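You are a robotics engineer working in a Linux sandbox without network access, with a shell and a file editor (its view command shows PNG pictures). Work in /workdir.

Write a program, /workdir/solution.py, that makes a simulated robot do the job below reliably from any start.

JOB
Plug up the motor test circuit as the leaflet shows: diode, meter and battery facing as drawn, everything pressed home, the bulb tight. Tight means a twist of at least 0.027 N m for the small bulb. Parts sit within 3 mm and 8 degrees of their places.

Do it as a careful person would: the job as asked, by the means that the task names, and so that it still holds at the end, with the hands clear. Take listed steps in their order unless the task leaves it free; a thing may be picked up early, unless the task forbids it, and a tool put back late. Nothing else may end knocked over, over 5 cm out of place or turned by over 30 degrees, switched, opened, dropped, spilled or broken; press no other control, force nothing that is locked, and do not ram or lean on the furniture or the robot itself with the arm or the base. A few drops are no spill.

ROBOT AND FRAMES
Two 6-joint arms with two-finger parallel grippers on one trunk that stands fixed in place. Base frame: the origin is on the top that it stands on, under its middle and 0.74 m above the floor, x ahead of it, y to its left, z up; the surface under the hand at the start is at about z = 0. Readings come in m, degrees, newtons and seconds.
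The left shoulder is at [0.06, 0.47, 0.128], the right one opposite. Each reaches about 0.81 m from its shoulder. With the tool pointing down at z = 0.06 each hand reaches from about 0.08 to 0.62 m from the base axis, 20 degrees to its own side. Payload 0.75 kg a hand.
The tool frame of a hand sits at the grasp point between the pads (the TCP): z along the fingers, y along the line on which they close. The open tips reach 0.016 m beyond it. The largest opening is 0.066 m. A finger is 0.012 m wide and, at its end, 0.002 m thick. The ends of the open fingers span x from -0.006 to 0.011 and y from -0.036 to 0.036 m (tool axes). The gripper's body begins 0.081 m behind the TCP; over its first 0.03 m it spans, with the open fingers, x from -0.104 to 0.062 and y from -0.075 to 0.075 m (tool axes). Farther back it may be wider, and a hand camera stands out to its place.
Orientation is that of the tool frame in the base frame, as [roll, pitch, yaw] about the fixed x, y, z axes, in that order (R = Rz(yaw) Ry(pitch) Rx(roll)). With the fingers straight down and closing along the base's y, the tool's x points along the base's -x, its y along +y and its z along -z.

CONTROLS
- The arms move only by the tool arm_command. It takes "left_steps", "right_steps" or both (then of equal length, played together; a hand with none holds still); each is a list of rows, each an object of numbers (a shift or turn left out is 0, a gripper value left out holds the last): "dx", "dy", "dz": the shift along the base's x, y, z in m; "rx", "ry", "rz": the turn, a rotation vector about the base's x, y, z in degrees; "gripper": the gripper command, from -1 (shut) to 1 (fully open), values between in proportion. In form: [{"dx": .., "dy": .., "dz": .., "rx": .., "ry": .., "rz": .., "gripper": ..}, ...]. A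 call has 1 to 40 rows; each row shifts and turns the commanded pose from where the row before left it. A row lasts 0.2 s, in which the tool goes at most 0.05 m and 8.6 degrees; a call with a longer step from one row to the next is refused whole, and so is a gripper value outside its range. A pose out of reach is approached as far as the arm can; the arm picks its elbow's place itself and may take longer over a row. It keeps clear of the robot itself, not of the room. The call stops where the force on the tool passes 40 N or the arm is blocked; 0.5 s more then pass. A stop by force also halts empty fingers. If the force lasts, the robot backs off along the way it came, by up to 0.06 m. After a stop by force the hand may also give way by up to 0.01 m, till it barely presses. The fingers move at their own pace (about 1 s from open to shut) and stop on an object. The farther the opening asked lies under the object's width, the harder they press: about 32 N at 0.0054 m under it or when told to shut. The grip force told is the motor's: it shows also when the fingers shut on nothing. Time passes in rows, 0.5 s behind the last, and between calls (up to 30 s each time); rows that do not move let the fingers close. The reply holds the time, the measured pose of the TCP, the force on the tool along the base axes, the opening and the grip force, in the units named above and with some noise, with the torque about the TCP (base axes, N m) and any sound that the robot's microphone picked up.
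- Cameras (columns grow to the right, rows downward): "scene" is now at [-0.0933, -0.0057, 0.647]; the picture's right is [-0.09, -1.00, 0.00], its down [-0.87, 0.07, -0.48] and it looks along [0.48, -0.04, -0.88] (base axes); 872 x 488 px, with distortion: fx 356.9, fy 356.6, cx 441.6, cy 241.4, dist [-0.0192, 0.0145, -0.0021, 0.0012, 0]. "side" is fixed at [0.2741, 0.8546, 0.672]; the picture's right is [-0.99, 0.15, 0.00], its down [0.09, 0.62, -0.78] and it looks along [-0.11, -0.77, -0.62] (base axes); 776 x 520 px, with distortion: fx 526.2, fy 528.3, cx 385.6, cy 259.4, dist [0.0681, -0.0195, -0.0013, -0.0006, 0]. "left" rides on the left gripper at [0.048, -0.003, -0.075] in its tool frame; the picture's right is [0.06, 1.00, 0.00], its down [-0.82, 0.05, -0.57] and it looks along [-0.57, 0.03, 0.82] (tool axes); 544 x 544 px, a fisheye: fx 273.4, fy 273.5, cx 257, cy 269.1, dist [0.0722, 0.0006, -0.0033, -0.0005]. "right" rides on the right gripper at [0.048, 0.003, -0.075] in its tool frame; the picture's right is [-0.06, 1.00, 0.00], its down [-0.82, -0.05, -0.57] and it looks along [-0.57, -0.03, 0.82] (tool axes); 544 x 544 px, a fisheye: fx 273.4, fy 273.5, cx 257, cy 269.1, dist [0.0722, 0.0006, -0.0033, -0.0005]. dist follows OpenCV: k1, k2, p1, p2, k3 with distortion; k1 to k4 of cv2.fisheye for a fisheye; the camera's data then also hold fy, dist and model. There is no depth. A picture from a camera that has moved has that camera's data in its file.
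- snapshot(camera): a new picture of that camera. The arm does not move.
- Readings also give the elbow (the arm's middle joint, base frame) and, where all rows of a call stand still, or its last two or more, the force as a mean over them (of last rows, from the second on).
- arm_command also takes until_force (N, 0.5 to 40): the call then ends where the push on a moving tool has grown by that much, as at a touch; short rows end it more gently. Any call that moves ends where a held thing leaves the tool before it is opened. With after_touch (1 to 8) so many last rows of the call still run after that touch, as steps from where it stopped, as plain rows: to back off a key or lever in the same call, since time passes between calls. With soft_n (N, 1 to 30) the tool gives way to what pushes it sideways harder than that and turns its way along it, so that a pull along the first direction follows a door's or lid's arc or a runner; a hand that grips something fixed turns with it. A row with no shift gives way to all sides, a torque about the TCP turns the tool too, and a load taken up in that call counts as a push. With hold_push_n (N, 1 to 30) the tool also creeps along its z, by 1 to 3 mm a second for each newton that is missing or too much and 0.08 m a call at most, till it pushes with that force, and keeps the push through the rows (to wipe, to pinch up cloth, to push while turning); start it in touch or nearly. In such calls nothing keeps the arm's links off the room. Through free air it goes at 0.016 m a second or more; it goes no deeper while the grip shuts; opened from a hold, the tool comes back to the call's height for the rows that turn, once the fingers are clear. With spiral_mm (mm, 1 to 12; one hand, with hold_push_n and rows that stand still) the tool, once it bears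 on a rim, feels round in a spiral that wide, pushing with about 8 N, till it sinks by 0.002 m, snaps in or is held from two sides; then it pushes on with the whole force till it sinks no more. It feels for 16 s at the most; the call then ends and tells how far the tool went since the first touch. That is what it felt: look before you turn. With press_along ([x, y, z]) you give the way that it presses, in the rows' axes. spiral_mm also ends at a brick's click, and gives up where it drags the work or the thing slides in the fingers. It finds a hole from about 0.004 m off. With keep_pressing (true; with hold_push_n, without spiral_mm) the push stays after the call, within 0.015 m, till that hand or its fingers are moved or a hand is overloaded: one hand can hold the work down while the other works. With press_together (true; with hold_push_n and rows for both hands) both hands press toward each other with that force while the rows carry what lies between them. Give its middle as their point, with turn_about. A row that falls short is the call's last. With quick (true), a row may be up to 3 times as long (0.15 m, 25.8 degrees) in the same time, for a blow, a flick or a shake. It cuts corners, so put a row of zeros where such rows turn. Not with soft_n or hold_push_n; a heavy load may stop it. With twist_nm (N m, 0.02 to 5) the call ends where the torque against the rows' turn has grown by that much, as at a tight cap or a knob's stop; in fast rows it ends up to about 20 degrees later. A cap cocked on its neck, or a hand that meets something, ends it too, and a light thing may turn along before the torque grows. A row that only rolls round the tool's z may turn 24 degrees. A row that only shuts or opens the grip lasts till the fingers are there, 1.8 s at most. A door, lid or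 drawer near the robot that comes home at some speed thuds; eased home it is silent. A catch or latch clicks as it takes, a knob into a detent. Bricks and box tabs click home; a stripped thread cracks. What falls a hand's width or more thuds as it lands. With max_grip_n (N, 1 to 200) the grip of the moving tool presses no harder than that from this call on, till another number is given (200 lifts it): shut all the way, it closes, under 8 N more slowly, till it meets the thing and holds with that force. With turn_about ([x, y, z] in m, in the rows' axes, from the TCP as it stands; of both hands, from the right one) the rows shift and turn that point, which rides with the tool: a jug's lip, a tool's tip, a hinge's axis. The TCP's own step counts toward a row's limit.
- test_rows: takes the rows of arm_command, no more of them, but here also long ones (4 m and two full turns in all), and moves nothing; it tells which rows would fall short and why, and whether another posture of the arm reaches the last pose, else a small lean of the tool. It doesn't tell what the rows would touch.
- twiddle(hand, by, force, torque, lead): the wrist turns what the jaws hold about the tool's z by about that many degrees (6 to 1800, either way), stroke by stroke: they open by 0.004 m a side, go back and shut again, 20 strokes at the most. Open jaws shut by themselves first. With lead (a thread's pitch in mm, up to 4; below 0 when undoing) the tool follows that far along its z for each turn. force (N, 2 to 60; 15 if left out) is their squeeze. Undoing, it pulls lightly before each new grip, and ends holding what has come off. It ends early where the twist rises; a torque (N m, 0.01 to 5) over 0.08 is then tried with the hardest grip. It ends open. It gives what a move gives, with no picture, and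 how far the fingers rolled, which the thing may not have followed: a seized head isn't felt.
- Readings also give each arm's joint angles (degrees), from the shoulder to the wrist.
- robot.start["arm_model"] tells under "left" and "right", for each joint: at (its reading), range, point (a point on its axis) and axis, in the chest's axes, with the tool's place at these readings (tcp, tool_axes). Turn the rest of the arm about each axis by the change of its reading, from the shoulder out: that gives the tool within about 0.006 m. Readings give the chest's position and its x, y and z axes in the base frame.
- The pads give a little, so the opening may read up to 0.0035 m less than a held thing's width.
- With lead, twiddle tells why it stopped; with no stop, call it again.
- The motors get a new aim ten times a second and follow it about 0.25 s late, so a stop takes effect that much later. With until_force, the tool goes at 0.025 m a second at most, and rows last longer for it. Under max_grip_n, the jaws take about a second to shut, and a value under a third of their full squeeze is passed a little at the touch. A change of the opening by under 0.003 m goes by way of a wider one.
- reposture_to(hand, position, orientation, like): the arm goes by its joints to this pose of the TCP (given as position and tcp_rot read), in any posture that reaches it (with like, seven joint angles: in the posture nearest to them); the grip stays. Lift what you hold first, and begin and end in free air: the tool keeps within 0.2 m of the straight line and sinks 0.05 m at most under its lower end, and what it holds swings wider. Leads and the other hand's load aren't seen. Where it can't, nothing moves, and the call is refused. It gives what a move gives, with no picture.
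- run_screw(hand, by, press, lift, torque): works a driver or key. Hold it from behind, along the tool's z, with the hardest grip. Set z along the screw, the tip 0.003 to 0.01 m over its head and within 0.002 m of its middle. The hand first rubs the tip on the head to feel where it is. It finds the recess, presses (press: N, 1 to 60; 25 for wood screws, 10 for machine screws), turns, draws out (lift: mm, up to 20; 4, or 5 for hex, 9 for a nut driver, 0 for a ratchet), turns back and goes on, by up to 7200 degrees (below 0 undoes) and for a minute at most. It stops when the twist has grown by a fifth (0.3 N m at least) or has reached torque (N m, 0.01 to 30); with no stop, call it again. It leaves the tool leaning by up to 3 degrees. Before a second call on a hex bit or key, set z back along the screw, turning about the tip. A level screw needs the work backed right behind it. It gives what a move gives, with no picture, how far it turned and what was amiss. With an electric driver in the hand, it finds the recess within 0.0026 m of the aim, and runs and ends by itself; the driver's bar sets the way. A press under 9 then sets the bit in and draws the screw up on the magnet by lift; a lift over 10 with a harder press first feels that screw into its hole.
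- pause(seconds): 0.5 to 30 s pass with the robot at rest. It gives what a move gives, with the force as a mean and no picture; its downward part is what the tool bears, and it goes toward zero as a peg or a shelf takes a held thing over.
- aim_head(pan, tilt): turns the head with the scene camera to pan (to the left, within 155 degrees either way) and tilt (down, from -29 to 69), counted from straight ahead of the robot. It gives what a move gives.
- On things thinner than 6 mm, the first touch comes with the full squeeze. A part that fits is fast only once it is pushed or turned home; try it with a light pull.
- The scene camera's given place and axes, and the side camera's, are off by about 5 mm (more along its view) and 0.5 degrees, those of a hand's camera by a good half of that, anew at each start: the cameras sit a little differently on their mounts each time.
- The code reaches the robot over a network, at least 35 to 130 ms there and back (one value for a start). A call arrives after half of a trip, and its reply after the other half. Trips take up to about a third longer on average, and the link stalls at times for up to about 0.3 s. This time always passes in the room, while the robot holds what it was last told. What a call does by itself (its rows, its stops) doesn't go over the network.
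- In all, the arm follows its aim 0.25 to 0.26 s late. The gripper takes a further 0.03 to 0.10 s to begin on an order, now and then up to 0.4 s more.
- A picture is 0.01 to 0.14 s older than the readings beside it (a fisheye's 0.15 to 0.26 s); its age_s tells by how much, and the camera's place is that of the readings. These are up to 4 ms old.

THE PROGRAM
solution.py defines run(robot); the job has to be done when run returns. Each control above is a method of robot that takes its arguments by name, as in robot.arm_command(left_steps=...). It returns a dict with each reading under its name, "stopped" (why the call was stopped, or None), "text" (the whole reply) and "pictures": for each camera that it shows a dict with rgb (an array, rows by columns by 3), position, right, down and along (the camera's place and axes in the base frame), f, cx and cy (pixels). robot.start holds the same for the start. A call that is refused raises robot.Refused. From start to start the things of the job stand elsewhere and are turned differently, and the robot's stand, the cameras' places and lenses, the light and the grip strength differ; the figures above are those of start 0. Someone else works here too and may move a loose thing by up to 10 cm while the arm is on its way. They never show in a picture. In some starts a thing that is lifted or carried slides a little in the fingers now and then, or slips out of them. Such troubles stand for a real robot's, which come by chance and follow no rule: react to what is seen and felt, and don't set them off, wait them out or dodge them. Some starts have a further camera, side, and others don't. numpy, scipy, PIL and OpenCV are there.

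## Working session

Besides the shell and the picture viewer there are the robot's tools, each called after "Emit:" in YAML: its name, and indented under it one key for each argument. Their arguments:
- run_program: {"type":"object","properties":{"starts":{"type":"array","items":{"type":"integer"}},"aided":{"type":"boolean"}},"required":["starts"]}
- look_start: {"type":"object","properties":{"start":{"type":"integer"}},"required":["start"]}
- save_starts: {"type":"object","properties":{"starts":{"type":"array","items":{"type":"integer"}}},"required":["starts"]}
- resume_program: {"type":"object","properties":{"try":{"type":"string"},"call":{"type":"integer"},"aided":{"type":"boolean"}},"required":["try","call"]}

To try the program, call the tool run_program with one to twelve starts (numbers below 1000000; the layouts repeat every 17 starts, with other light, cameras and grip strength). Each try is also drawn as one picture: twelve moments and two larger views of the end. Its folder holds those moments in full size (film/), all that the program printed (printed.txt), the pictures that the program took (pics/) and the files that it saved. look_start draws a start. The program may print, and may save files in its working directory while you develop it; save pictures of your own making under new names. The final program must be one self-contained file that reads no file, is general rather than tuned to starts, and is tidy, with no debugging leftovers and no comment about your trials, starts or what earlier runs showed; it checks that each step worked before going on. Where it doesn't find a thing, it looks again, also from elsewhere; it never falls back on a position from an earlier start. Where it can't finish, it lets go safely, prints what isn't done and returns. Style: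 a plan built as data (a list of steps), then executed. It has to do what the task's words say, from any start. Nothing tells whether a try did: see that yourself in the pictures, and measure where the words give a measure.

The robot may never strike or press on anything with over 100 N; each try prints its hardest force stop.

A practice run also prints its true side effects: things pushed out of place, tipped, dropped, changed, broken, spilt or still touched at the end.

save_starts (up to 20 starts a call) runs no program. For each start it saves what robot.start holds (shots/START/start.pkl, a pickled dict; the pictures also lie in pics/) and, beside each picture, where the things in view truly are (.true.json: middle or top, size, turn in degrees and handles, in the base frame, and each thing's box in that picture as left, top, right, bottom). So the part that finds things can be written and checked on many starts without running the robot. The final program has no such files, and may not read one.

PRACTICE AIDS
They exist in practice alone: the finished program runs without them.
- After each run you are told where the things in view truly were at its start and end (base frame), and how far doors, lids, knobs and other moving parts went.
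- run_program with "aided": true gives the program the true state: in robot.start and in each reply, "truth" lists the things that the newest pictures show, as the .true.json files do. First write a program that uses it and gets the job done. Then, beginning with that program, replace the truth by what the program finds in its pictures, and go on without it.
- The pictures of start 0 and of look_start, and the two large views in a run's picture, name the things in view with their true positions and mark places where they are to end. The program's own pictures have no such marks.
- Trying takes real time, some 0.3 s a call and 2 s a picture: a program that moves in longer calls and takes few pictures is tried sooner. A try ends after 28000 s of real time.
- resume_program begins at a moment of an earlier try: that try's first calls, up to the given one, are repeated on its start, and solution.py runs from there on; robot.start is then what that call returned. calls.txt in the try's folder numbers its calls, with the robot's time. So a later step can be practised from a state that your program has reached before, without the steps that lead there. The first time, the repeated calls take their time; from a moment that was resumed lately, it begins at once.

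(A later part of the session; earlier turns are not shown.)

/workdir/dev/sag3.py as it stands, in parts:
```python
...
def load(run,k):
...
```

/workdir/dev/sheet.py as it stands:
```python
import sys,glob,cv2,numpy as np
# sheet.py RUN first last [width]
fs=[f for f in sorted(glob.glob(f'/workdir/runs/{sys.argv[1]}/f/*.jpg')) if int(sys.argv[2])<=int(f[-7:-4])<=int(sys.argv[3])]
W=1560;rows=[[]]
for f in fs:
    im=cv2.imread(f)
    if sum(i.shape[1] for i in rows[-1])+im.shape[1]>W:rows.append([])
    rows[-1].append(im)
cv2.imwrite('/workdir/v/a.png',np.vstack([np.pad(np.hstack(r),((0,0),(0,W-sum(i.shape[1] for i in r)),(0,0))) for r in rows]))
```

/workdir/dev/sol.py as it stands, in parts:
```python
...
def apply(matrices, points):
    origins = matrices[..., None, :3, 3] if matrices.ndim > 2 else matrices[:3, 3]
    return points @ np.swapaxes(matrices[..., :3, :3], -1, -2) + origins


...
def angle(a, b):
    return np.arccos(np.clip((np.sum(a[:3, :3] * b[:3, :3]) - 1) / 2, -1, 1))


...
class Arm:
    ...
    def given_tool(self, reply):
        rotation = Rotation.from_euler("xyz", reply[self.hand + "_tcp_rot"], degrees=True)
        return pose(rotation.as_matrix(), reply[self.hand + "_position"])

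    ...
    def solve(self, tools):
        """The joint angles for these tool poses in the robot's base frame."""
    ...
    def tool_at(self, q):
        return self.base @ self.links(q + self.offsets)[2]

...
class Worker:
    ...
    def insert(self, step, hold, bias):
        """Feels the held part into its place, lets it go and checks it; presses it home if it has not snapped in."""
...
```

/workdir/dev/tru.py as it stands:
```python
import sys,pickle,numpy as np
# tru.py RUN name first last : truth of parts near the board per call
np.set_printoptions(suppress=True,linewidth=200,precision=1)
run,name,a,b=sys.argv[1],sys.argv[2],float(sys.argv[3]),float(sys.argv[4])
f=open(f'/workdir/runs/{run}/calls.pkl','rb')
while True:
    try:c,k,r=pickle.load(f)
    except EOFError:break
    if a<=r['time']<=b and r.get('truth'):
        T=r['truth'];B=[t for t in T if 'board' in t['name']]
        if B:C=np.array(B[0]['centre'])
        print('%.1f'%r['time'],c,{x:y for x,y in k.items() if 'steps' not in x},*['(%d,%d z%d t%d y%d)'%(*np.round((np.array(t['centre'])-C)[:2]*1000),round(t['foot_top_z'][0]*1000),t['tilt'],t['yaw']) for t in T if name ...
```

```bash
cd /workdir; awk '$2>=1068 && $2<=1204' runs/020_start3/trace.txt | cut -c1-190 | grep -v "spread"; python3 dev/tru.py 020_start3 fuse 1075 1145 | cut -c1-100
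```

```text
605 1068.5   glide right 55 err [-0.7 -0.3 -1.2] [0.1 0.1 0.1] dq [0.01, -0.06, 0.32, 0.14, -0.3, -0.11]
606 1068.5   registered 4 [-0.   0.4 -0. ]
606 1068.5  refit #134 speed control moved [ 0.4 -0.5  0.7] [ 2.3 -1.2  0. ] score 386 share 0.97 len 152
606 1068.5  TRUTH board [0.341, -0.001, 0.024] -90.0 link(0,108 z22 t0 y-90) meter(56,108 z22 t0 y-90) holder(0,36 z22 t0 y-90) link(-56,-36 z22 t0 y-90) diode(56,-36 z22 t1 y-90) link(56,-1
606 1068.5 ===== set_in fuse 2 1 cpu 98 wall 1874
606 1068.5  route fuse 195 946 cost 3.1 l/w20/l0/c0.1+0.1/g6.5 r/w36/l107/c0.1+0.0/g5.0 r/w36/l0/c0.1+0.0/g6.5
607 1074.2   follow left 2 q [ 62. -19. 143.   0.  57. -12.] err [ 1.5  0.8 -1.8] [ 0.6  0.3 -0.1]
609 1075.6  refit #135 fuse moved [0.5 2.3 0.3] [ 0.1 -0.1  0.3] score 241 share 0.88 len 137
609 1075.6  refit #136 fuse moved [0.5 2.2 0.4] [ 0.5 -0.6  0.1] score 260 share 0.85 len 156
610 1077.7   glide left 31 err [-1.7  0.  -0.4] [ 0.  -0.1  0. ] dq [0.53, -0.09, 0.19, -0.14, -0.1, 0.62]
611 1078.8   glide left 8 err [-0.4 -0.2 -0.1] [ 0.  -0.1 -0. ] dq [0.21, 0.0, 0.01, -0.13, -0.02, 0.29]
612 1079.6   glide left 4 err [ 0.3 -0.6 -0.7] [ 0.1 -0.1 -0. ] dq [0.1, 0.33, -0.14, -0.15, -0.09, 0.19]
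613 1080.9   shut left 200.0 -> 19.0 32.9 moved [ 0.1  0.1 -0.1] [0.2 0.  0.2]
614 1082.9   glide left 45 err [ 0.2 -0.8  1.3] [-0.   0.1  0.2] dq [-0.09, 0.02, -0.3, 0.18, 0.32, -0.03]
615 1082.9   registered 0 [ 0. -0.  0.]
615 1082.9  inhand #137 fuse moved(tool) [-1.6  0.2  0.2] [ 1.3 -0.3 -0.1] score 154 share 0.94 len 107
616 1088.9   follow right 1 q [ -8. -26. 104.  -0. 102.  -9.] err [ 2.2 -1.2  3.4] [-0.2  0.4  0. ]
617 1092.5   follow left 2 q [ 45.   8. 101.  83.  41. -39.] err [-0.7 -0.9  0.2] [-0.3 -0.3 -0. ]
618 1092.5  inhand #138 fuse moved(tool) [ 0.2  0.  -0.3] [ 0.1 -1.   0.1] score 181 share 0.89 len 102
619 1097.3   follow right 1 q [ 38.  18. 121. 130.  81.   1.] err [-1.2  0.7  0.1] [-0.2  0.2  0.1]
621 1098.5  refit #139 fuse moved [2.1 0.5 0.1] [ 0.2 -0.   1. ] score 258 share 0.93 len 165
622 1100.2   glide right 30 err [ 0.5 -0.2 -0.5] [-0.2  0.4 -0.2] dq [0.02, -0.12, 0.18, 0.22, -0.3, 0.2]
623 1100.2  refit #140 fuse moved [2.6 1.  0. ] [0.2 0.  1.3] score 264 share 0.94 len 180
624 1101.8   glide right 15 err [ 0.4 -0.3 -0.1] [-0.   0.2  0.1] dq [-0.1, 0.04, -0.04, -0.11, 0.08, 0.32]
625 1102.9   glide right 7 err [-0.3  0.3 -0.2] [ 0.2 -0.1  0.2] dq [0.0, 0.2, -0.14, -0.08, 0.33, -0.07]
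626 1103.7   glide right 3 err [-0.2  0.1 -1. ] [-0.2  0.4 -0.1] dq [0.09, -0.06, 0.21, 0.19, -0.23, 0.12]
627 1105.0   shut right 200.0 -> 35.0 32.9 moved [-0.6 -0.5 -0.9] [ 1.8 -0.7  0.9]
629 1108.8   glide left 70 err [ 1.7 -1.2  1.2] [-0.1 -0.2  0.6] dq [0.18, 0.02, -0.22, 0.04, -0.7, 0.21]
630 1108.8  inhand #141 fuse moved(tool) [-11.5  -0.1  12.9] [ -0.1 -18.8   0.1] score 316 share 0.93 len 213
630 1108.8  route fuse 1 947 cost 0.5 r/w36/l107/c0.0+0.0/g5.0 r/w36/l18/c0.0+0.5/g6.5
631 1112.4   follow left 1 q [ -9. -27. 106.   0. 101.  -9.] err [0.1 1.  0.7] [-0.  -0.1 -0.2]
632 1120.4   follow right 4 q [  72.   38.   57.  -17.   79. -106.] err [-0.5  1.2  2.4] [ 0.1 -0.1  0.1]
633 1120.4   registered 2 [0.2 0.1 0.3]
633 1120.4  inhand #142 fuse moved(tool) [-0.3  0.1  0.4] [0.2 0.4 0. ] score 259 share 0.90 len 214
634 1122.1   glide right 10 err [-0.2 -2.2 -1.9] [-0.2 -0.1  0.2] dq [-0.01, -0.39, 1.08, -0.16, -0.55, -0.01]
635 1122.8   glide right 6 err [ 0.1 -0.7 -2.2] [-0.2  0.  -0.1] dq [-0.01, 0.11, 0.23, -0.06, -0.09, 0.15]
636 1123.6   glide right 2 err [-0.3  0.9 -0.5] [ 0.1  0.2 -0. ] dq [-0.02, 0.19, -0.29, 0.25, 0.08, -0.06]
637 1142.0    ! arm_command ['the right tool went since the first touch: [-0.0029, 0.0028, -0.0003]']
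637 1142.0   bear right 22 {'spiral_mm': 3} - went [ -2.9   2.9 -20.7] [ 1.1 -1.1  1.3] open 35.0 part z 30.3
638 1143.8    ! arm_command ["right hand out of reach, approached as far as the arm can: row 1 (row 1: the arm can't take that pose from this posture; short by 0.0 m and 3.0 degrees)"]
638 1143.8 SETBACK the right arm was stopped: out of reach
640 1147.3   follow right 2 q [ 79.  33.  68. -26.  74. -95.] err [-1.5 -5.2 -4.5] [ 1.1 -0.3  0.1]
642 1150.3   follow right 1 q [ 59.  33.  64.  16.  75. -65.] err [-0.8 -1.6  0.5] [-0.  -0.2  0.3]
643 1150.3  search #143 fuse at [-72.9  34.2  54.2] tilt 90 score -86 share 0.28 cpu 1.1
643 1150.3  leads fuse 1 (-82,40):314 cpu 0.5
645 1154.5   follow right 1 q [ 62.  31.  66.  16.  74. -62.] err [ 1.6 -0.2  2.5] [ 0.2  0.1 -0.2]
647 1157.5   follow right 1 q [ 82.  34.  65. -25.  78. -94.] err [-1.4 -1.9  0.9] [ 0.3  0.3 -0.1]
648 1157.5  search #144 fuse at [-81.7  41.2  46. ] tilt 90 score 346 share 0.91 cpu 1.5
648 1157.5  route fuse 269 946 cost 2.7 l/w36/l44/c0.3+1.2/g6.5 l/w36/l45/c0.3+1.2/g6.5
649 1165.4   follow right 1 q [ -8. -26. 106.   0. 101.  -9.] err [ 0.3  0.2 -0.5] [0.1 0.2 0.4]
650 1171.2   follow left 2 q [ 88.  24.  96. -49.  70. -68.] err [-1.8 -0.5 -0.2] [-0.2 -0.5 -0.1]
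652 1173.0  refit #145 fuse moved [ 1.4 -1.3  1.8] [-0.1 -0.8 -0.5] score 382 share 0.77 len 276
652 1173.0  refit #146 fuse moved [ 1.5 -1.1  1. ] [-0.3 -0.3 -0.3] score 325 share 0.83 len 201
653 1175.1   glide left 33 err [-1.9 -0.6 -1.1] [-0.1  0.1 -0. ] dq [0.23, 0.15, -0.03, 0.07, 0.01, 0.27]
654 1176.3   glide left 9 err [0.5 0.4 0.7] [-0.1  0.1 -0. ] dq [-0.09, -0.17, 0.1, 0.04, -0.08, -0.09]
655 1177.0   glide left 4 err [ 0.3 -0.6  1. ] [ 0.1 -0.1  0.1] dq [0.02, 0.11, -0.34, 0.02, 0.34, -0.12]
656 1177.8   glide left 1 err [ 0.3 -0.2 -0.9] [-0.1 -0.1 -0.2] dq [-0.0, 0.07, 0.18, -0.32, -0.28, 0.22]
657 1179.2   shut left 200.0 -> 35.0 33.1 moved [-0.   0.2  0.3] [-0.1 -0.  -0. ]
658 1181.2   glide left 45 err [ 0.   0.2 -0. ] [-0.1 -0.   0.2] dq [0.0, 0.01, 0.0, -0.0, 0.07, 0.18]
659 1181.2   registered 0 [-0. -0.  0.]
659 1181.2  inhand #147 fuse moved(tool) [-1.9  0.1 -1.9] [ 0.2 -0.2  0.1] score 293 share 0.93 len 135
659 1181.2  route fuse 1 947 cost 2.1 l/w36/l45/c0.0+0.0/g5.0 l/w36/l44/c0.0+2.1/g6.5
660 1187.5   follow left 3 q [ 80.  24.  94. -50.  64. 104.] err [-3.1 -0.1  0.5] [ 0.4 -0.  -0.2]
661 1187.5   registered 6 [-1.1  0.4  1.2]
661 1187.5  inhand #148 fuse moved(tool) [ 0.2 -0.  -0.9] [0.4 0.9 0.1] score 266 share 0.95 len 119
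662 1188.9   glide left 9 err [-0.2  0.3 -0.3] [ 0.2 -0.  -0.3] dq [0.02, -0.05, 0.16, -0.08, -0.11, -0.23]
663 1190.1   glide left 8 err [ 0.5 -0.5 -0.2] [-0.4 -0.1  0.3] dq [-0.03, 0.12, -0.1, -0.13, -0.01, 0.54]
664 1190.8   glide left 4 err [0.1 0.2 0.7] [-0.  -0.4  0.3] dq [0.12, 0.08, -0.07, -0.34, 0.39, 0.45]
665 1199.7    ! arm_command ['the left tool went since the first touch: [-0.004, 0.0013, -0.0138]', 'heard: snap', 'stopped in row 1 (left hand): it sank and bears again, or is held from two
665 1199.7   bear left 22 {'spiral_mm': 3} snap went [ -3.6   0.7 -14. ] [-1.2 -2.2 -0.7] open 35.0 part z 38.0
667 1202.8   glide left 55 err [ 0.7 -2.2  2.7] [-0.8 -0.1  0. ] dq [-0.06, -0.15, -0.28, -0.21, -0.2, 0.3]
668 1202.8   registered 3 [-0.8  0.3  0.6]
668 1202.8  refit #149 fuse moved [-1.3  0.1  1. ] [-0.9 -2.1 -0.1] score 336 share 0.66 len 276
668 1202.8  TRUTH board [0.34, 0.0, 0.024] -90.0 link(1,108 z22 t0 y-90) meter(57,108 z22 t0 y-90) holder(1,36 z22 t0 y-90) link(-56,-35 z22 t1 y-90) fuse(-56,37 z22 t1 y90) diode(56,-36 z22
668 1202.8 ===== set_in knob 2 3 cpu 109 wall 2133
668 1202.8  route knob 135 10548 cost 5.4 l/w22/l44/c0.7+3.5/g6.5 l/w22/l45/c0.7+1.2/g6.5
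1075.6 arm_command {} (-187,292 z0 t180 y-73)
1077.7 arm_command {} (-187,292 z0 t180 y-73)
1078.8 arm_command {} (-187,292 z0 t180 y-73)
1079.6 arm_command {} (-187,292 z0 t180 y-73)
1080.9 arm_command {'max_grip_n': 200} (-186,293 z0 t180 y-74)
1082.9 arm_command {} (-185,292 z46 t180 y-74)
1088.9 arm_command {} (-174,290 z47 t180 y-74)
1092.5 arm_command {} (-10,5 z228 t108 y-10)
1097.3 arm_command {} (-8,5 z229 t108 y-10)
1098.5 arm_command {} (-8,4 z229 t108 y-10)
1100.2 arm_command {} (-8,4 z229 t108 y-10)
1101.8 arm_command {} (-7,4 z229 t108 y-10)
1102.9 arm_command {} (-7,4 z229 t108 y-9)
1103.7 arm_command {} (-7,4 z229 t108 y-9)
1105.0 arm_command {'max_grip_n': 200} (-8,4 z228 t108 y-10)
1106.8 arm_command {} (-9,3 z229 t108 y-9)
1108.8 arm_command {} (-9,4 z229 t108 y-9)
1112.4 arm_command {} (-9,4 z229 t108 y-9)
1120.4 arm_command {} (-48,39 z76 t19 y-89)
1122.1 arm_command {} (-48,36 z63 t19 y-89)
1122.8 arm_command {} (-47,37 z55 t19 y-90)
1123.6 arm_command {} (-48,39 z53 t18 y-90)
1142.0 arm_command {'hold_push_n': 22, 'press_along': [0, 0, -1], 'spiral_mm': 3} (-51,41 z33 t20 y-
1143.8 arm_command {} (-76,41 z36 t90 y-88)
```

```bash
cd /workdir; python3 dev/sheet.py 020_start3 137 149; cp v/a.png v/b.png; awk '$2>=460 && $2<=545' runs/020_start4/trace.txt | cut -c1-190 | grep -v "spread\|glide\|follow"; python3 dev/tru.py 020_start4 diode 475 545 | cut -c1-100
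```

```text
255 460.0   registered 17 [ 0.1 -0.2 -0.6]
255 460.0  refit #50 link moved [-0.2  0.3  0.3] [0.8 0.5 0.5] score 381 share 0.99 len 163
255 460.0  TRUTH board [0.29, -0.05, 0.024] -90.0 link(0,108 z22 t0 y-90) link(56,-108 z22 t0 y-90) link(-56,-36 z22 t0 y90) link(0,-109 z22 t1 y-90)
255 460.0 ===== set_in diode 0 2 cpu 72 wall 759
255 460.0  route diode 43 305 cost 3.7 r/w36/l15/c0.5+0.2/g6.5 l/w20/l53/c0.2+0.0/g5.0 l/w20/l30/c0.2+0.5/g6.5
258 468.4  refit #51 diode moved [0.4 0.4 0.5] [ 0.7 -0.5 -0.5] score 264 share 0.93 len 167
258 468.4  refit #52 diode moved [ 0.4  0.3 -0.2] [-1.  -0.1  0.2] score 242 share 0.82 len 186
262 474.3   shut right 200.0 -> 34.9 33.2 moved [0. 0. 0.] [ 0.5 -0.8 -0.1]
264 476.2   registered 0 [ 0. -0. -0.]
264 476.2  inhand #53 diode moved(tool) [-0.9  0.2 -3.7] [ -0.7 -18.2  -0.4] score 186 share 0.85 len 155
264 476.2  refit #54 diode moved [-0.  -0.1  0.1] [-0.4  0.1  0.1] score 166 share 0.83 len 155
264 476.2  route diode 1 305 cost 3.1 r/w36/l15/c0.0+0.0/g5.0 l/w20/l58/c0.2+0.0/g5.0 l/w20/l30/c0.2+0.5/g6.5
266 484.1  inhand #55 diode moved(tool) [ 0.5 -0.3  5.2] [ 0.7 12.2  0.4] score 318 share 0.95 len 140
266 484.1  refit #56 diode moved [-0.1  0.1 -0. ] [0.4 0.2 0.4] score 312 share 0.95 len 140
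266 484.1  route diode 1 305 cost 3.1 r/w36/l59/c0.0+0.0/g5.0 l/w20/l55/c0.2+0.0/g5.0 l/w20/l30/c0.2+0.5/g6.5
268 486.1  inhand #57 diode moved(tool) [ 0.3 -0.1  0. ] [0.8 1.7 0.7] score 308 share 0.96 len 140
268 486.1  refit #58 diode moved [-0.  -0.1  0. ] [-0.4  0.2  0. ] score 304 share 0.96 len 140
271 491.1  refit #59 diode moved [0.8 1.1 1.2] [ 0.6 -0.6 -0.4] score 291 share 0.93 len 170
273 492.9  refit #60 diode moved [1.3 0.9 1.1] [ 0.6 -0.5 -0.1] score 293 share 0.91 len 180
277 497.2   shut left 200.0 -> 18.9 33.0 moved [ 0.1 -0.2 -0.2] [ 0.1  0.1 -0. ]
280 500.2  inhand #61 diode moved(tool) [ 0.4 -0.1 -0.3] [ 0.8  7.  -0. ] score 265 share 0.98 len 162
280 500.2  refit #62 diode moved [ 0.  -0.5 -0.5] [ 4.1  7.3 -7.3] score 176 share 0.75 len 158
280 500.2  route diode 1 306 cost 0.6 l/w20/l53/c0.0+0.0/g5.0 l/w20/l22/c0.0+0.6/g6.5
283 508.3   registered 6 [1.7 1.4 0.6]
283 508.3  inhand #63 diode moved(tool) [-0.2 -0.   0.2] [0.2 0.  0.2] score 300 share 0.99 len 162
283 508.3  refit #64 diode moved [-0.1 -0.4 -0.5] [-11.1   0.7   0.6] score 199 share 0.78 len 158
288 522.2    ! arm_command ['the left tool went since the first touch: [0.0007, -0.0003, -0.0053]', 'stops so far: 1, the hardest at 40 N', 'stopped in row 1 (left hand): the force on the to
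288 522.2   bear left 22 {'spiral_mm': 3} - went [  1.5  -2.6 -13.5] [ 1.3  0.7 -0.6] open 18.9 part z 38.0
289 523.1    ! arm_command ['stops so far: 1, the hardest at 40 N']
290 524.9    ! arm_command ['stops so far: 1, the hardest at 40 N']
291 524.9   registered 7 [ 0.7  1.5 -0.9]
291 524.9  refit #65 diode moved [-0.3 -2.6  1. ] [-1.2  1.3  0.7] score 340 share 0.92 len 213
291 524.9  refit #66 diode moved [-0.3 -0.5 -0.3] [-2.4  1.2  0.2] score 167 share 0.67 len 213
292 529.5    ! arm_command ['stops so far: 1, the hardest at 40 N']
293 535.2    ! arm_command ['stops so far: 1, the hardest at 40 N']
294 536.4    ! arm_command ['stops so far: 1, the hardest at 40 N']
295 536.4   registered 6 [-0.5 -0.9 -0.3]
296 538.1    ! arm_command ['stops so far: 1, the hardest at 40 N']
297 538.9    ! arm_command ['stops so far: 1, the hardest at 40 N']
298 539.7    ! arm_command ['stops so far: 1, the hardest at 40 N']
299 542.7    ! arm_command ['heard: snap', 'stops so far: 1, the hardest at 40 N']
299 542.7   bear right 22 {} snap went [-0.3  2.9 -6.7] [ 1.5 -0.7  0. ] open 16.5 tool [ 52.3 -32.   74.7]
300 544.5    ! arm_command ['stops so far: 1, the hardest at 40 N']
300 544.5  TRUTH board [0.29, -0.051, 0.024] -90.0 link(0,109 z22 t0 y-90) link(56,-107 z22 t0 y-90) diode(56,-37 z22 t6 y-90) link(-56,-35 z22 t0 y90) link(0,-108 z22 t1 y-90)
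300 544.5 ===== set_in resistor 1 2 cpu 77 wall 914
300 544.5  route resistor 56 848 cost 2.9 r/w36/l1/c0.4+0.0/g6.5 l/w20/l47/c0.1+0.0/g5.0 l/w20/l15/c0.1+0.1/g6.5Traceback (most recent call last):
  File "/workdir/dev/tru.py", line 12, in <module>
    print('%.1f'%r['time'],c,{x:y for x,y in k.items() if 'steps' not in x},*['(%d,%d z%d t%d y%d)'%(*np.round((np.array(t['centre'])-C)[:2]*1000),round(t['foot_top_z'][0]*1000),t['tilt'],t['yaw']) for t in T if name in t['name']])
                                                                                                                                      ^
NameError: name 'C' is not defined. Did you mean: 'c'?
```

View /workdir/v/b.png

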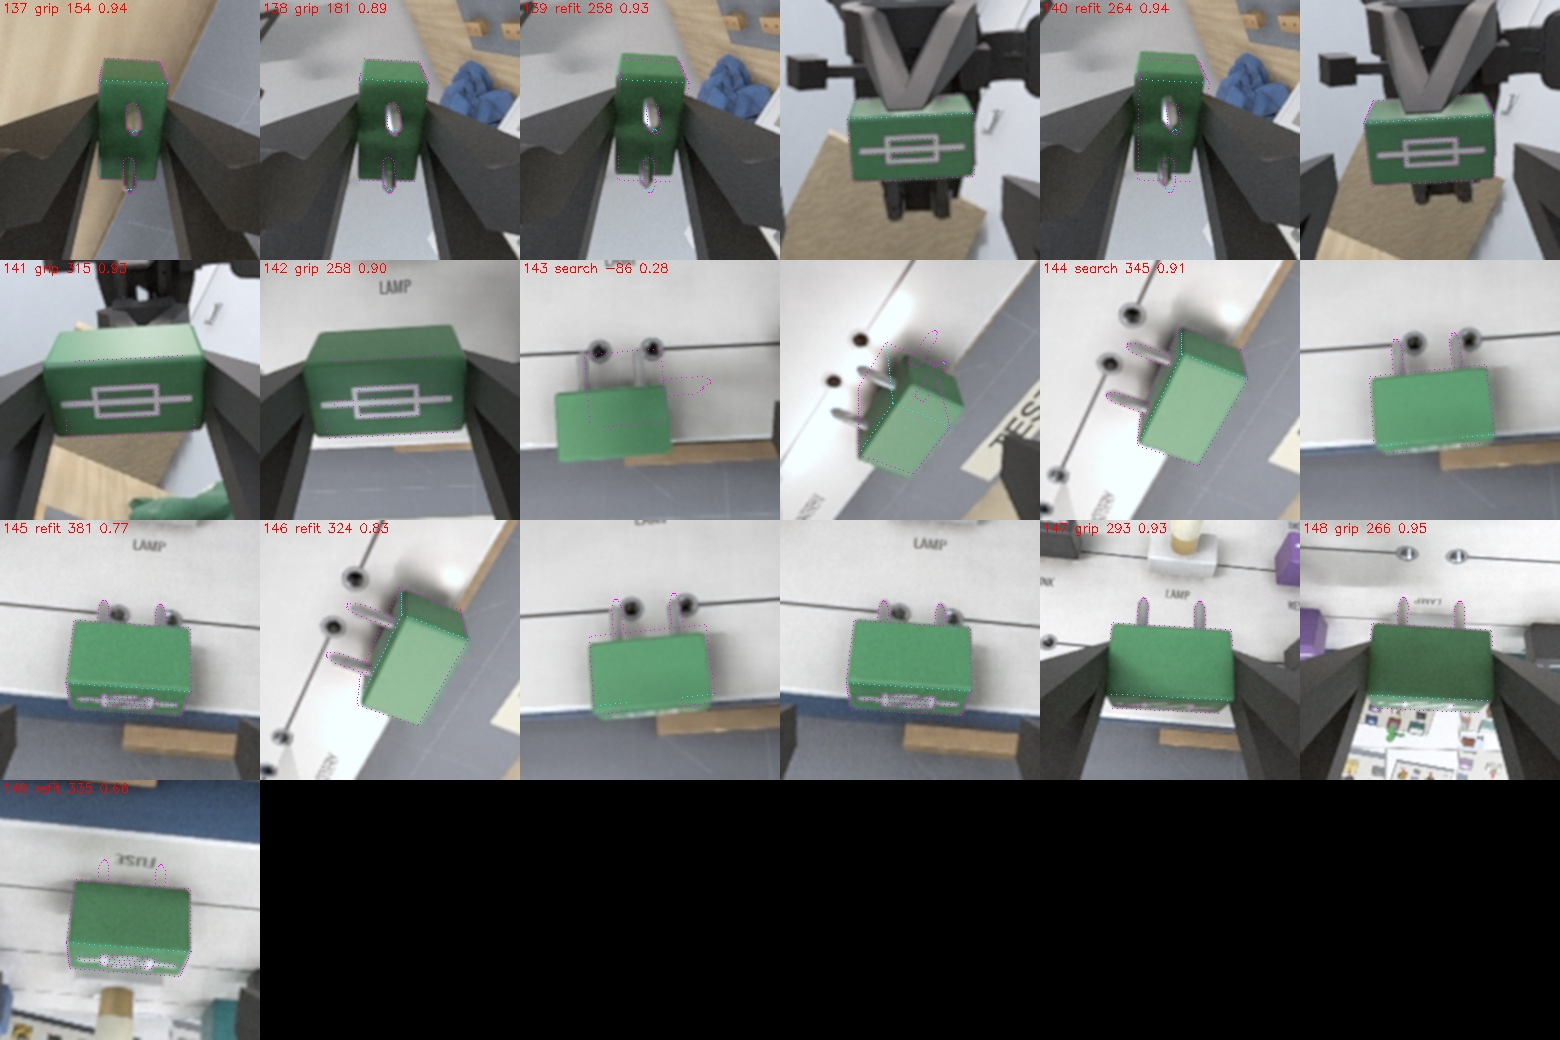

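```bash
cd /workdir; cat > dev/slid.py <<'E'
import sys,pickle,numpy as np,re,glob
sys.path.insert(0,'/workdir/dev');import sol;from sol import *
np.set_printoptions(suppress=True,linewidth=200,precision=1,sign=' ',floatmode='fixed')
# true changes of held parts in the tool frame
for run in sys.argv[1:]:
    f=open(f'/workdir/runs/{run}/calls.pkl','rb');C=[]
    while True:
        try:C.append(pickle.load(f))
        except EOFError:break
    ck=pickle.load(open(sorted(glob.glob(f'/workdir/runs/{run}/c/*.pkl'))[0],'rb'));A={}
    for a in ck['arms']:x=object.__new__(Arm);x.__dict__.update(a);A[x.hand]=x
    B=np.array([t['centre'] for c,k,r in C for t in r.get('truth') or [] if 'board' in t['name']]).mean(0)*[1,1,0];last={};n=0
    for c,k,r in C:
        for h,arm in A.items():
            if r[h+'_grasp_force']<8 or 'hold_push_n' in k:last.pop(h,None);continue
            if h+'_steps' not in k:continue
            T=arm.tool_at(arm.solve(arm.given_tool(r)));P=[(apply(inverse(T),np.array(t['centre'])-B)*1000,t) for t in r.get('truth') or []]
            if not P:continue
            p,t=min(P,key=lambda x:np.linalg.norm(x[0]-[0,0,12]))
            if np.linalg.norm(p)>45:
                if h in last:print(run,r['time'],h,'gone',last.pop(h)[1]['name'])
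                continue
            if h in last:
                p0,t0,T0=last[h];n+=1
                if np.linalg.norm(p-p0)>2.8:print(run,r['time'],h,t['name'],'moved',p-p0,'down in tool',-T[2,:3],'tilt',t0['tilt'],t['tilt'],'tool turned %.0f'%np.degrees(angle(T,T0)))
            last[h]=p,t,T
    print(run,n,'pairs')
E
python3 dev/slid.py 020_start{1,2,3,4} | cut -c1-200; python3 dev/sheet.py 020_start4 51 66
```

```text
020_start1 73 pairs
020_start2 287.3 right link plug moved [-0.2  0.9  2.8] down in tool [ 0.4 -0.5  0.7] tilt 90 122 tool turned 155
020_start2 322.1 left link plug moved [ 1.8  2.9  0.7] down in tool [ 0.8 -0.0  0.6] tilt 122 84 tool turned 123
020_start2 410.1 right link plug moved [ 2.9  1.0 -0.2] down in tool [-0.3  0.0  1.0] tilt 46 2 tool turned 110
020_start2 447.2 right link plug moved [ 1.8  1.3  4.5] down in tool [-0.5 -0.6  0.6] tilt 90 74 tool turned 175
020_start2 470.8 left link plug moved [ 0.8 -3.4 -1.1] down in tool [-0.5  0.0  0.9] tilt 73 1 tool turned 114
020_start2 504.8 left link plug moved [-2.8 -1.8  1.1] down in tool [-0.7  0.3  0.6] tilt 90 58 tool turned 148
020_start2 657.2 left resistor plug moved [ 1.0 -3.5  0.3] down in tool [-0.2  0.0  1.0] tilt 52 2 tool turned 115
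020_start2 782.0 left bulb holder moved [-2.7 -2.5 -1.4] down in tool [-1.0  0.3 -0.2] tilt 180 65 tool turned 168
020_start2 809.6 right bulb holder moved [ 1.5  0.2  2.4] down in tool [ 0.1 -0.0  1.0] tilt 66 3 tool turned 118
020_start2 1073.8 left fuse plug moved [ 1.6 -0.3  2.8] down in tool [ 0.0 -0.0  1.0] tilt 2 2 tool turned 59
020_start2 1153.2 right motor plug moved [ 2.3  0.8  2.7] down in tool [-0.6 -0.4  0.7] tilt 95 56 tool turned 144
020_start2 108 pairs
020_start3 266.5 left link plug moved [-2.4  4.1 -1.5] down in tool [ 0.1  0.8  0.6] tilt 38 60 tool turned 172
020_start3 315.5 left link plug moved [ 0.3  4.4  0.1] down in tool [ 0.7 -0.0  0.7] tilt 78 1 tool turned 134
020_start3 381.8 left link plug moved [ 1.8 -2.1  3.0] down in tool [ 0.0  0.0  1.0] tilt 77 1 tool turned 137
020_start3 442.4 left link plug moved [ 0.4 -3.8  0.1] down in tool [-0.5 -0.0  0.9] tilt 63 1 tool turned 101
020_start3 502.6 left link plug moved [-2.6 -2.1 -1.7] down in tool [-0.9  0.4 -0.3] tilt 180 74 tool turned 169
020_start3 529.2 left link plug moved [12.5  4.4 -0.4] down in tool [ 0.7  0.2  0.7] tilt 74 84 tool turned 137
020_start3 653.4 left diode plug moved [-3.2 -3.0 -0.4] down in tool [-0.2 -0.0  1.0] tilt 60 2 tool turned 150
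020_start3 690.3 right resistor plug moved [-3.3 -1.7  1.0] down in tool [ 0.7  0.2  0.7] tilt 90 45 tool turned 119
020_start3 714.5 left resistor plug moved [ 1.4 -4.1  1.4] down in tool [-0.2  0.0  1.0] tilt 45 2 tool turned 125
020_start3 798.4 left bulb holder moved [ 2.1  2.2  0.3] down in tool [ 0.7 -0.2  0.7] tilt 90 46 tool turned 142
020_start3 84 pairs
020_start4 290.0 left link plug moved [-3.8  3.7  0.9] down in tool [ 0.6 -0.0  0.8] tilt 90 49 tool turned 155
020_start4 344.8 left link plug moved [ 1.8  3.3  1.1] down in tool [ 0.7 -0.2  0.7] tilt 90 48 tool turned 105
020_start4 368.5 right link plug moved [ 2.3  2.2  1.3] down in tool [-0.2  0.0  1.0] tilt 47 1 tool turned 107
020_start4 484.1 right diode plug moved [-2.8  2.0  2.3] down in tool [-0.7 -0.5  0.5] tilt 90 60 tool turned 145
020_start4 508.3 left diode plug moved [ 1.3 -3.7 -0.7] down in tool [-0.4 -0.0  0.9] tilt 72 8 tool turned 113
020_start4 587.4 left resistor plug moved [ 2.8 -4.3 -0.4] down in tool [-0.2  0.0  1.0] tilt 52 2 tool turned 116
020_start4 619.8 left current meter moved [ 4.1 -1.1  0.3] down in tool [ 0.0 -0.0  1.0] tilt 0 1 tool turned 102
020_start4 654.6 left bulb holder moved [-0.1 -3.1 -0.3] down in tool [-0.6  0.2  0.7] tilt 91 40 tool turned 114
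020_start4 676.2 right bulb holder moved [ 2.0  2.6  0.2] down in tool [-0.0  0.0  1.0] tilt 40 1 tool turned 99
020_start4 914.6 left fuse plug moved [-0.3  3.6 -0.9] down in tool [ 0.0 -0.0  1.0] tilt 1 2 tool turned 164
020_start4 1099.7 right battery plug moved [ 1.6 -3.3  1.1] down in tool [ 0.7  0.3  0.7] tilt 96 49 tool turned 109
020_start4 1123.2 left battery plug moved [ 3.5 -3.6  0.1] down in tool [ 0.0  0.0  1.0] tilt 49 3 tool turned 121
020_start4 99 pairs
```

View /workdir/v/a.png

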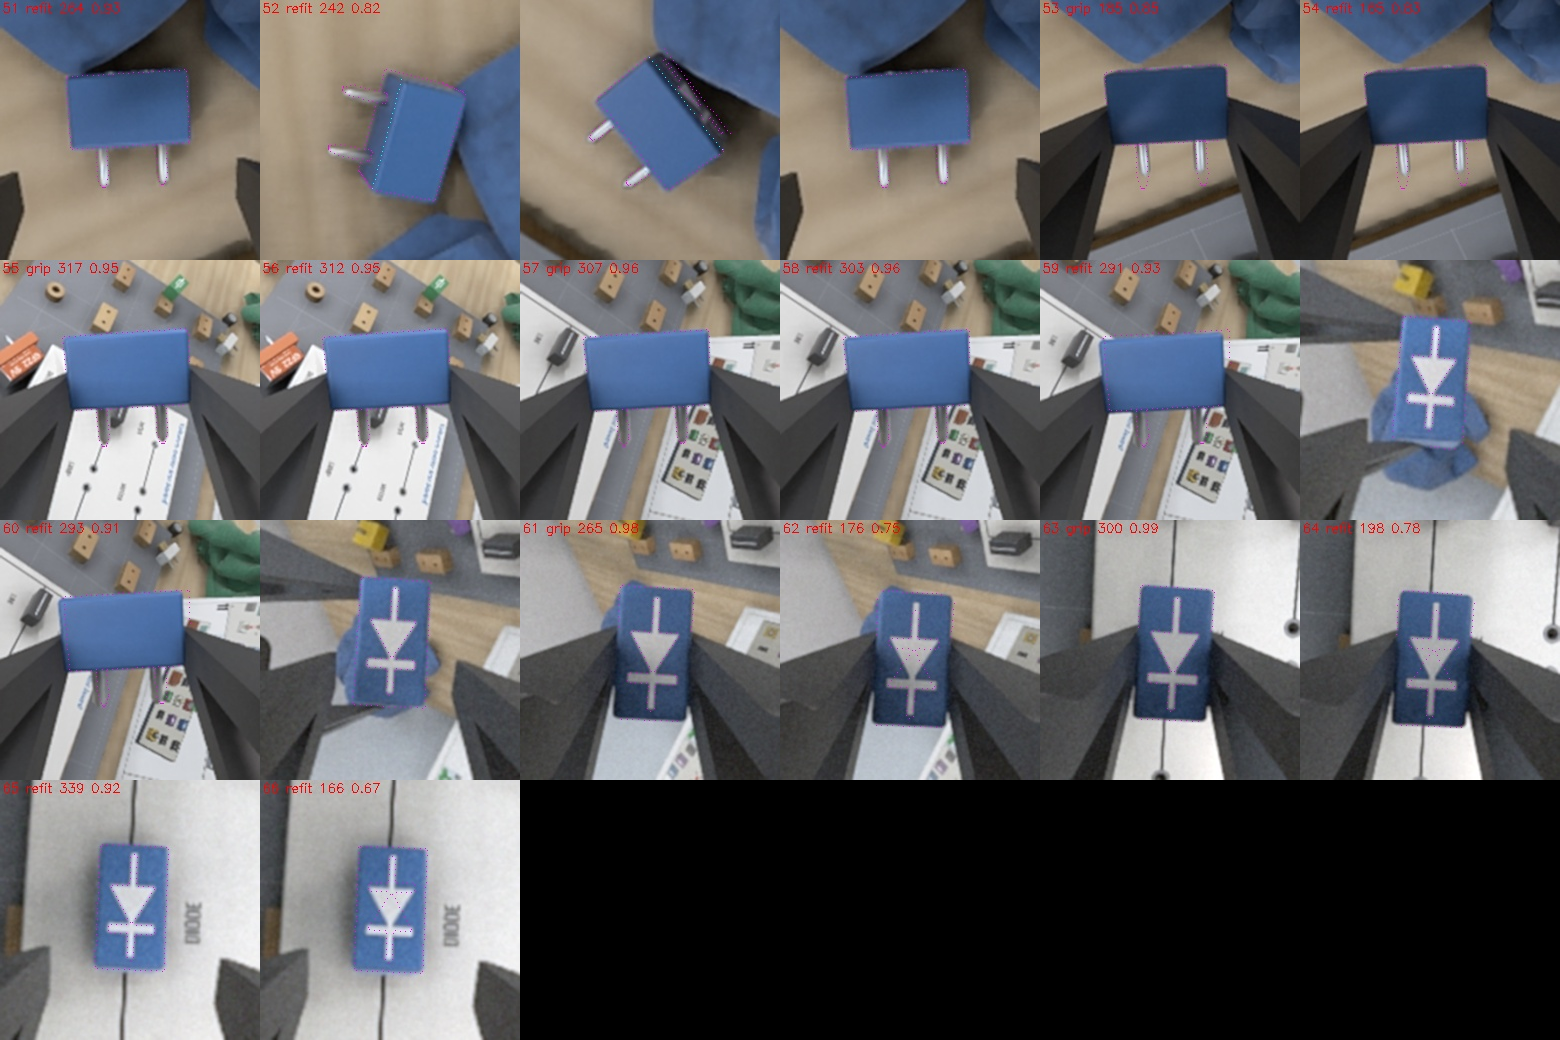

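```bash
cd /workdir; sed -i 's/^f=open(f/C=np.zeros(3);f=open(f/' dev/tru.py; awk '$2>=475 && $2<=545' runs/020_start3/trace.txt | cut -c1-170 | grep -v "spread"; python3 dev/tru.py 020_start3 link 490 535 | cut -c1-150;  python3 dev/sheet.py 020_start3 51 62
```

```text
284 475.7   glide right 45 err [ -1.1  -2.3 -15.7] [-0.9  0.8  0.1] dq [-0.09, 1.1, 1.37, 0.09, -1.27, -0.2]
284 475.7  TRUTH board [0.34, 0.0, 0.024] -90.0 link(-1,107 z22 t0 y-90) link(57,-109 z22 t0 y-90) link(1,-109 z22 t3 y-90)
284 475.7 ===== set_in link 2 2 cpu 67 wall 768
284 475.7  route link 186 952 cost 3.0 l/w32/l0/c0.1+0.0/g6.5 r/w14/l72/c0.1+0.0/g5.0 r/w14/l0/c0.1+0.0/g6.5
285 481.6   follow left 2 q [ 12.  10. 110.   0.  61. -84.] err [-0.7 -1.   0.2] [ 0.   0.2 -0.2]
287 483.0  refit #56 link moved [-1.1  2.1  0.3] [ 0.3 -0.  -0.2] score 211 share 0.89 len 126
287 483.0  refit #57 link moved [-1.1  2.   0.4] [ 0.5 -0.2 -0.1] score 160 share 0.82 len 135
288 485.0   glide left 32 err [-2.  -0.9 -1.5] [-0.1 -0.  -0.1] dq [0.18, -0.12, 0.53, 0.06, -0.43, 0.04]
289 485.8   glide left 7 err [-0.6 -0.   0.5] [-0.   0.1 -0. ] dq [-0.01, -0.11, 0.05, 0.08, 0.15, -0.08]
290 486.5   glide left 5 err [ 0.7 -0.3 -0.8] [-0.1 -0.1  0.2] dq [-0.0, 0.14, -0.02, 0.05, -0.23, 0.14]
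291 487.9   shut left 200.0 -> 30.8 33.0 moved [ 0.   0.1 -0.2] [-0.1 -0.1  0.5]
292 489.9   glide left 45 err [1.1 0.1 0.9] [ 0.  -0.2 -0.5] dq [-0.02, -0.02, -0.17, -0.05, -0.01, -0.45]
293 489.9   registered 4 [-2.  -0.4 -0.6]
293 489.9  inhand #58 link moved(tool) [-3.3  0.1  2.5] [ 0.3  1.7 -0.1] score 172 share 0.88 len 98
293 489.9  route link 1 952 cost 2.8 l/w32/l0/c0.0+0.0/g5.0 r/w14/l71/c0.1+0.0/g5.0 r/w14/l0/c0.1+0.0/g6.5
294 496.0   follow right 1 q [ -9. -26. 105.   0. 101.  -9.] err [ 1.3 -0.8  0.7] [-0.   0.  -0.1]
295 502.6   follow left 4 q [ 51.  16. 119. 141.  71.   2.] err [-0.5 -0.6  1. ] [0.2 0.1 0. ]
296 502.6  inhand #59 link moved(tool) [ 1.1  0.1 -2.4] [-1.  -2.3 -0.3] score 150 share 0.89 len 97
297 506.2   follow right 1 q [ 44.  -6. 117.  88.  43. -39.] err [-0.9  0.2  0.9] [-0.  -0.2  0.1]
299 507.6  refit #60 link moved [-3.6  0.9  0.9] [ 0.6 -0.7 -0.8] score 80 share 0.78 len 124
300 509.3   glide right 29 err [ 1.4  0.2 -1. ] [-0.3  0.3  0.1] dq [-0.18, 0.27, -0.35, -0.77, 0.2, 0.85]
301 509.3  refit #61 link moved [-3.9  0.9  0.9] [ 0.7 -0.7 -1. ] score 83 share 0.79 len 123
302 510.9   glide right 14 err [ 4.8 -4.1  1.4] [ 0.2 -0.5 -0.9] dq [-0.65, -0.45, 0.44, 0.57, -0.25, -0.82]
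303 512.3   glide right 12 err [10.6 -6.7  1.3] [ 0.2 -0.3 -1.7] dq [-1.34, -0.41, 0.41, 0.59, -0.31, -0.62]
304 513.6   glide right 14 err [10.8 -3.9 -0.8] [-0.2  0.1 -1.5] dq [-1.15, 0.19, -0.19, -0.13, -0.31, 0.28]
305 514.8   glide right 11 err [ 3.9 -0.8 -2.1] [-0.5 -0.6 -0.4] dq [-0.29, 0.2, -0.18, -0.7, -0.4, -0.06]
306 515.5   glide right 4 err [ 2.6  0.2 -1.5] [-0.3 -0.3 -0.3] dq [-0.09, 0.22, -0.17, -0.24, -0.4, -0.08]
307 516.2   glide right 3 err [ 0.3  0.2 -1.3] [ 0.   0.1 -0.1] dq [-0.0, 0.16, 0.08, 0.36, -0.01, -0.3]
308 517.4   shut right 200.0 -> 19.4 32.6 moved [-1.6  0.   2.9] [-0.7  0.3 -0. ]
308 517.4 SETBACK the fingers missed it
310 520.3   glide right 65 err [-20.5  10.    3.4] [1.2 1.  2.9] dq [2.5, -0.02, 0.17, 1.7, 0.93, -0.51]
311 520.3  inhand #62 link moved(tool) [ 5.7 -0.  -5.1] [  0.5 -49.6  -0.2] score 96 share 0.84 len 109
311 520.3  route link 1 952 cost 2.7 l/w32/l107/c0.0+0.0/g5.0 r/w14/l83/c0.1+0.0/g5.0 r/w14/l0/c0.1+0.0/g6.5
312 524.4   follow right 1 q [ -8. -26. 105.  -0. 101.  -9.] err [ 0.9 -0.6  0. ] [-0.3  0.4  0.2]
313 529.2   follow left 1 q [58.  6. 90.  6. 36. 12.] err [ 2.5  0.2 -1.6] [-0.5  0.2  0. ]
314 529.2  inhand #63 link moved(tool) [ 0.5 -0.1 -0.8] [-0.2  1.4 -0.2] score 214 share 0.85 len 107
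315 533.1   follow right 1 q [32. 38. 63. 83. 99.  3.] err [-2.1 -0.7  1. ] [-0.4 -0.  -0.3]
317 534.4  refit #64 link moved [0.8 0.3 2.3] [-1.1 -0.5 -0.2] score 150 share 0.89 len 103
318 536.2   glide right 28 err [ 1.   0.4 -1.3] [ 0.2  0.3 -0.1] dq [-0.04, 0.3, -0.03, 0.37, 0.02, -0.16]
319 536.2  refit #65 link moved [0.8 0.1 3.1] [-1.3 -0.8 -0.3] score 136 share 0.91 len 102
320 537.8   glide right 15 err [-0.7 -0.5  2.4] [0.  0.1 0.1] dq [0.0, -0.25, 0.02, 0.07, 0.1, 0.26]
321 539.0   glide right 8 err [-0.4  0.3  0.7] [-0.2  0.   0. ] dq [0.06, -0.06, -0.11, -0.1, -0.03, 0.31]
322 539.8   glide right 3 err [0.  0.1 0.2] [ 0.1 -0.4  0.1] dq [0.01, 0.03, -0.2, -0.14, 0.05, -0.21]
323 541.1   shut right 200.0 -> 12.9 33.3 moved [-0.2 -0.1  0.3] [-0.   0.7  1.9]
325 544.4   glide left 70 err [-1.2 -0.9  1. ] [-0.2 -0.  -0.3] dq [0.08, -0.01, -0.11, 0.33, -0.0, -0.33]
326 544.4  inhand #66 link moved(tool) [ 2.2  0.  -1. ] [1.  1.  0.2] score 75 share 0.97 len 97
496.0 arm_command {} (339,107 z22 t0 y-90) (425,399 z48 t179 y174) (397,-108 z22 t0 y-90) (341,-108 z22 t0 y-90)
502.6 arm_command {} (-1,107 z22 t0 y-90) (-58,5 z229 t74 y9) (57,-108 z22 t0 y-90) (1,-108 z22 t0 y-90)
506.2 arm_command {} (-1,107 z22 t0 y-90) (-58,5 z228 t74 y9) (57,-108 z22 t0 y-90) (1,-108 z22 t0 y-90)
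507.6 arm_command {} (-1,107 z22 t0 y-90) (-58,5 z228 t74 y9) (57,-108 z22 t0 y-90) (1,-108 z22 t0 y-90)
509.3 arm_command {} (-1,107 z22 t0 y-90) (-58,5 z227 t74 y8) (57,-108 z22 t0 y-90) (1,-108 z22 t0 y-90)
510.9 arm_command {} (-1,107 z22 t0 y-90) (-54,7 z227 t74 y9) (57,-108 z22 t0 y-90) (1,-108 z22 t0 y-90)
512.3 arm_command {} (-1,107 z22 t0 y-90) (-48,11 z225 t74 y10) (57,-108 z22 t0 y-90) (1,-108 z22 t0 y-90)
513.6 arm_command {} (-1,107 z22 t0 y-90) (-49,15 z231 t89 y8) (57,-108 z22 t0 y-90) (1,-108 z22 t0 y-90)
514.8 arm_command {} (-1,107 z22 t0 y-90) (-58,15 z231 t107 y8) (57,-108 z22 t0 y-90) (1,-108 z22 t0 y-90)
515.5 arm_command {} (-1,107 z22 t0 y-90) (-60,15 z231 t111 y8) (57,-108 z22 t0 y-90) (1,-108 z22 t0 y-90)
516.2 arm_command {} (-1,107 z22 t0 y-90) (-62,14 z231 t115 y8) (57,-108 z22 t0 y-90) (1,-108 z22 t0 y-90)
517.4 arm_command {'max_grip_n': 200} (-1,107 z22 t0 y-90) (-64,14 z234 t118 y8) (57,-108 z22 t0 y-90) (1,-108 z22 t0 y-90)
518.3 arm_command {} (-1,107 z22 t0 y-90) (-70,12 z236 t118 y8) (57,-108 z22 t0 y-90) (1,-108 z22 t0 y-90)
520.3 arm_command {} (-1,107 z22 t0 y-90) (-66,10 z234 t119 y8) (57,-108 z22 t0 y-90) (1,-108 z22 t0 y-90)
524.4 arm_command {} (-1,107 z22 t0 y-90) (-65,10 z234 t119 y8) (57,-108 z22 t0 y-90) (1,-108 z22 t0 y-90)
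529.2 arm_command {} (-1,107 z22 t0 y-90) (-14,10 z233 t84 y-139) (57,-108 z22 t0 y-90) (1,-108 z22 t0 y-90)
533.1 arm_command {} (-1,107 z22 t0 y-90) (-14,10 z236 t83 y-139) (57,-108 z22 t0 y-90) (1,-108 z22 t0 y-90)
534.4 arm_command {} (-1,107 z22 t0 y-90) (-14,10 z236 t83 y-139) (57,-108 z22 t0 y-90) (1,-108 z22 t0 y-90)
```

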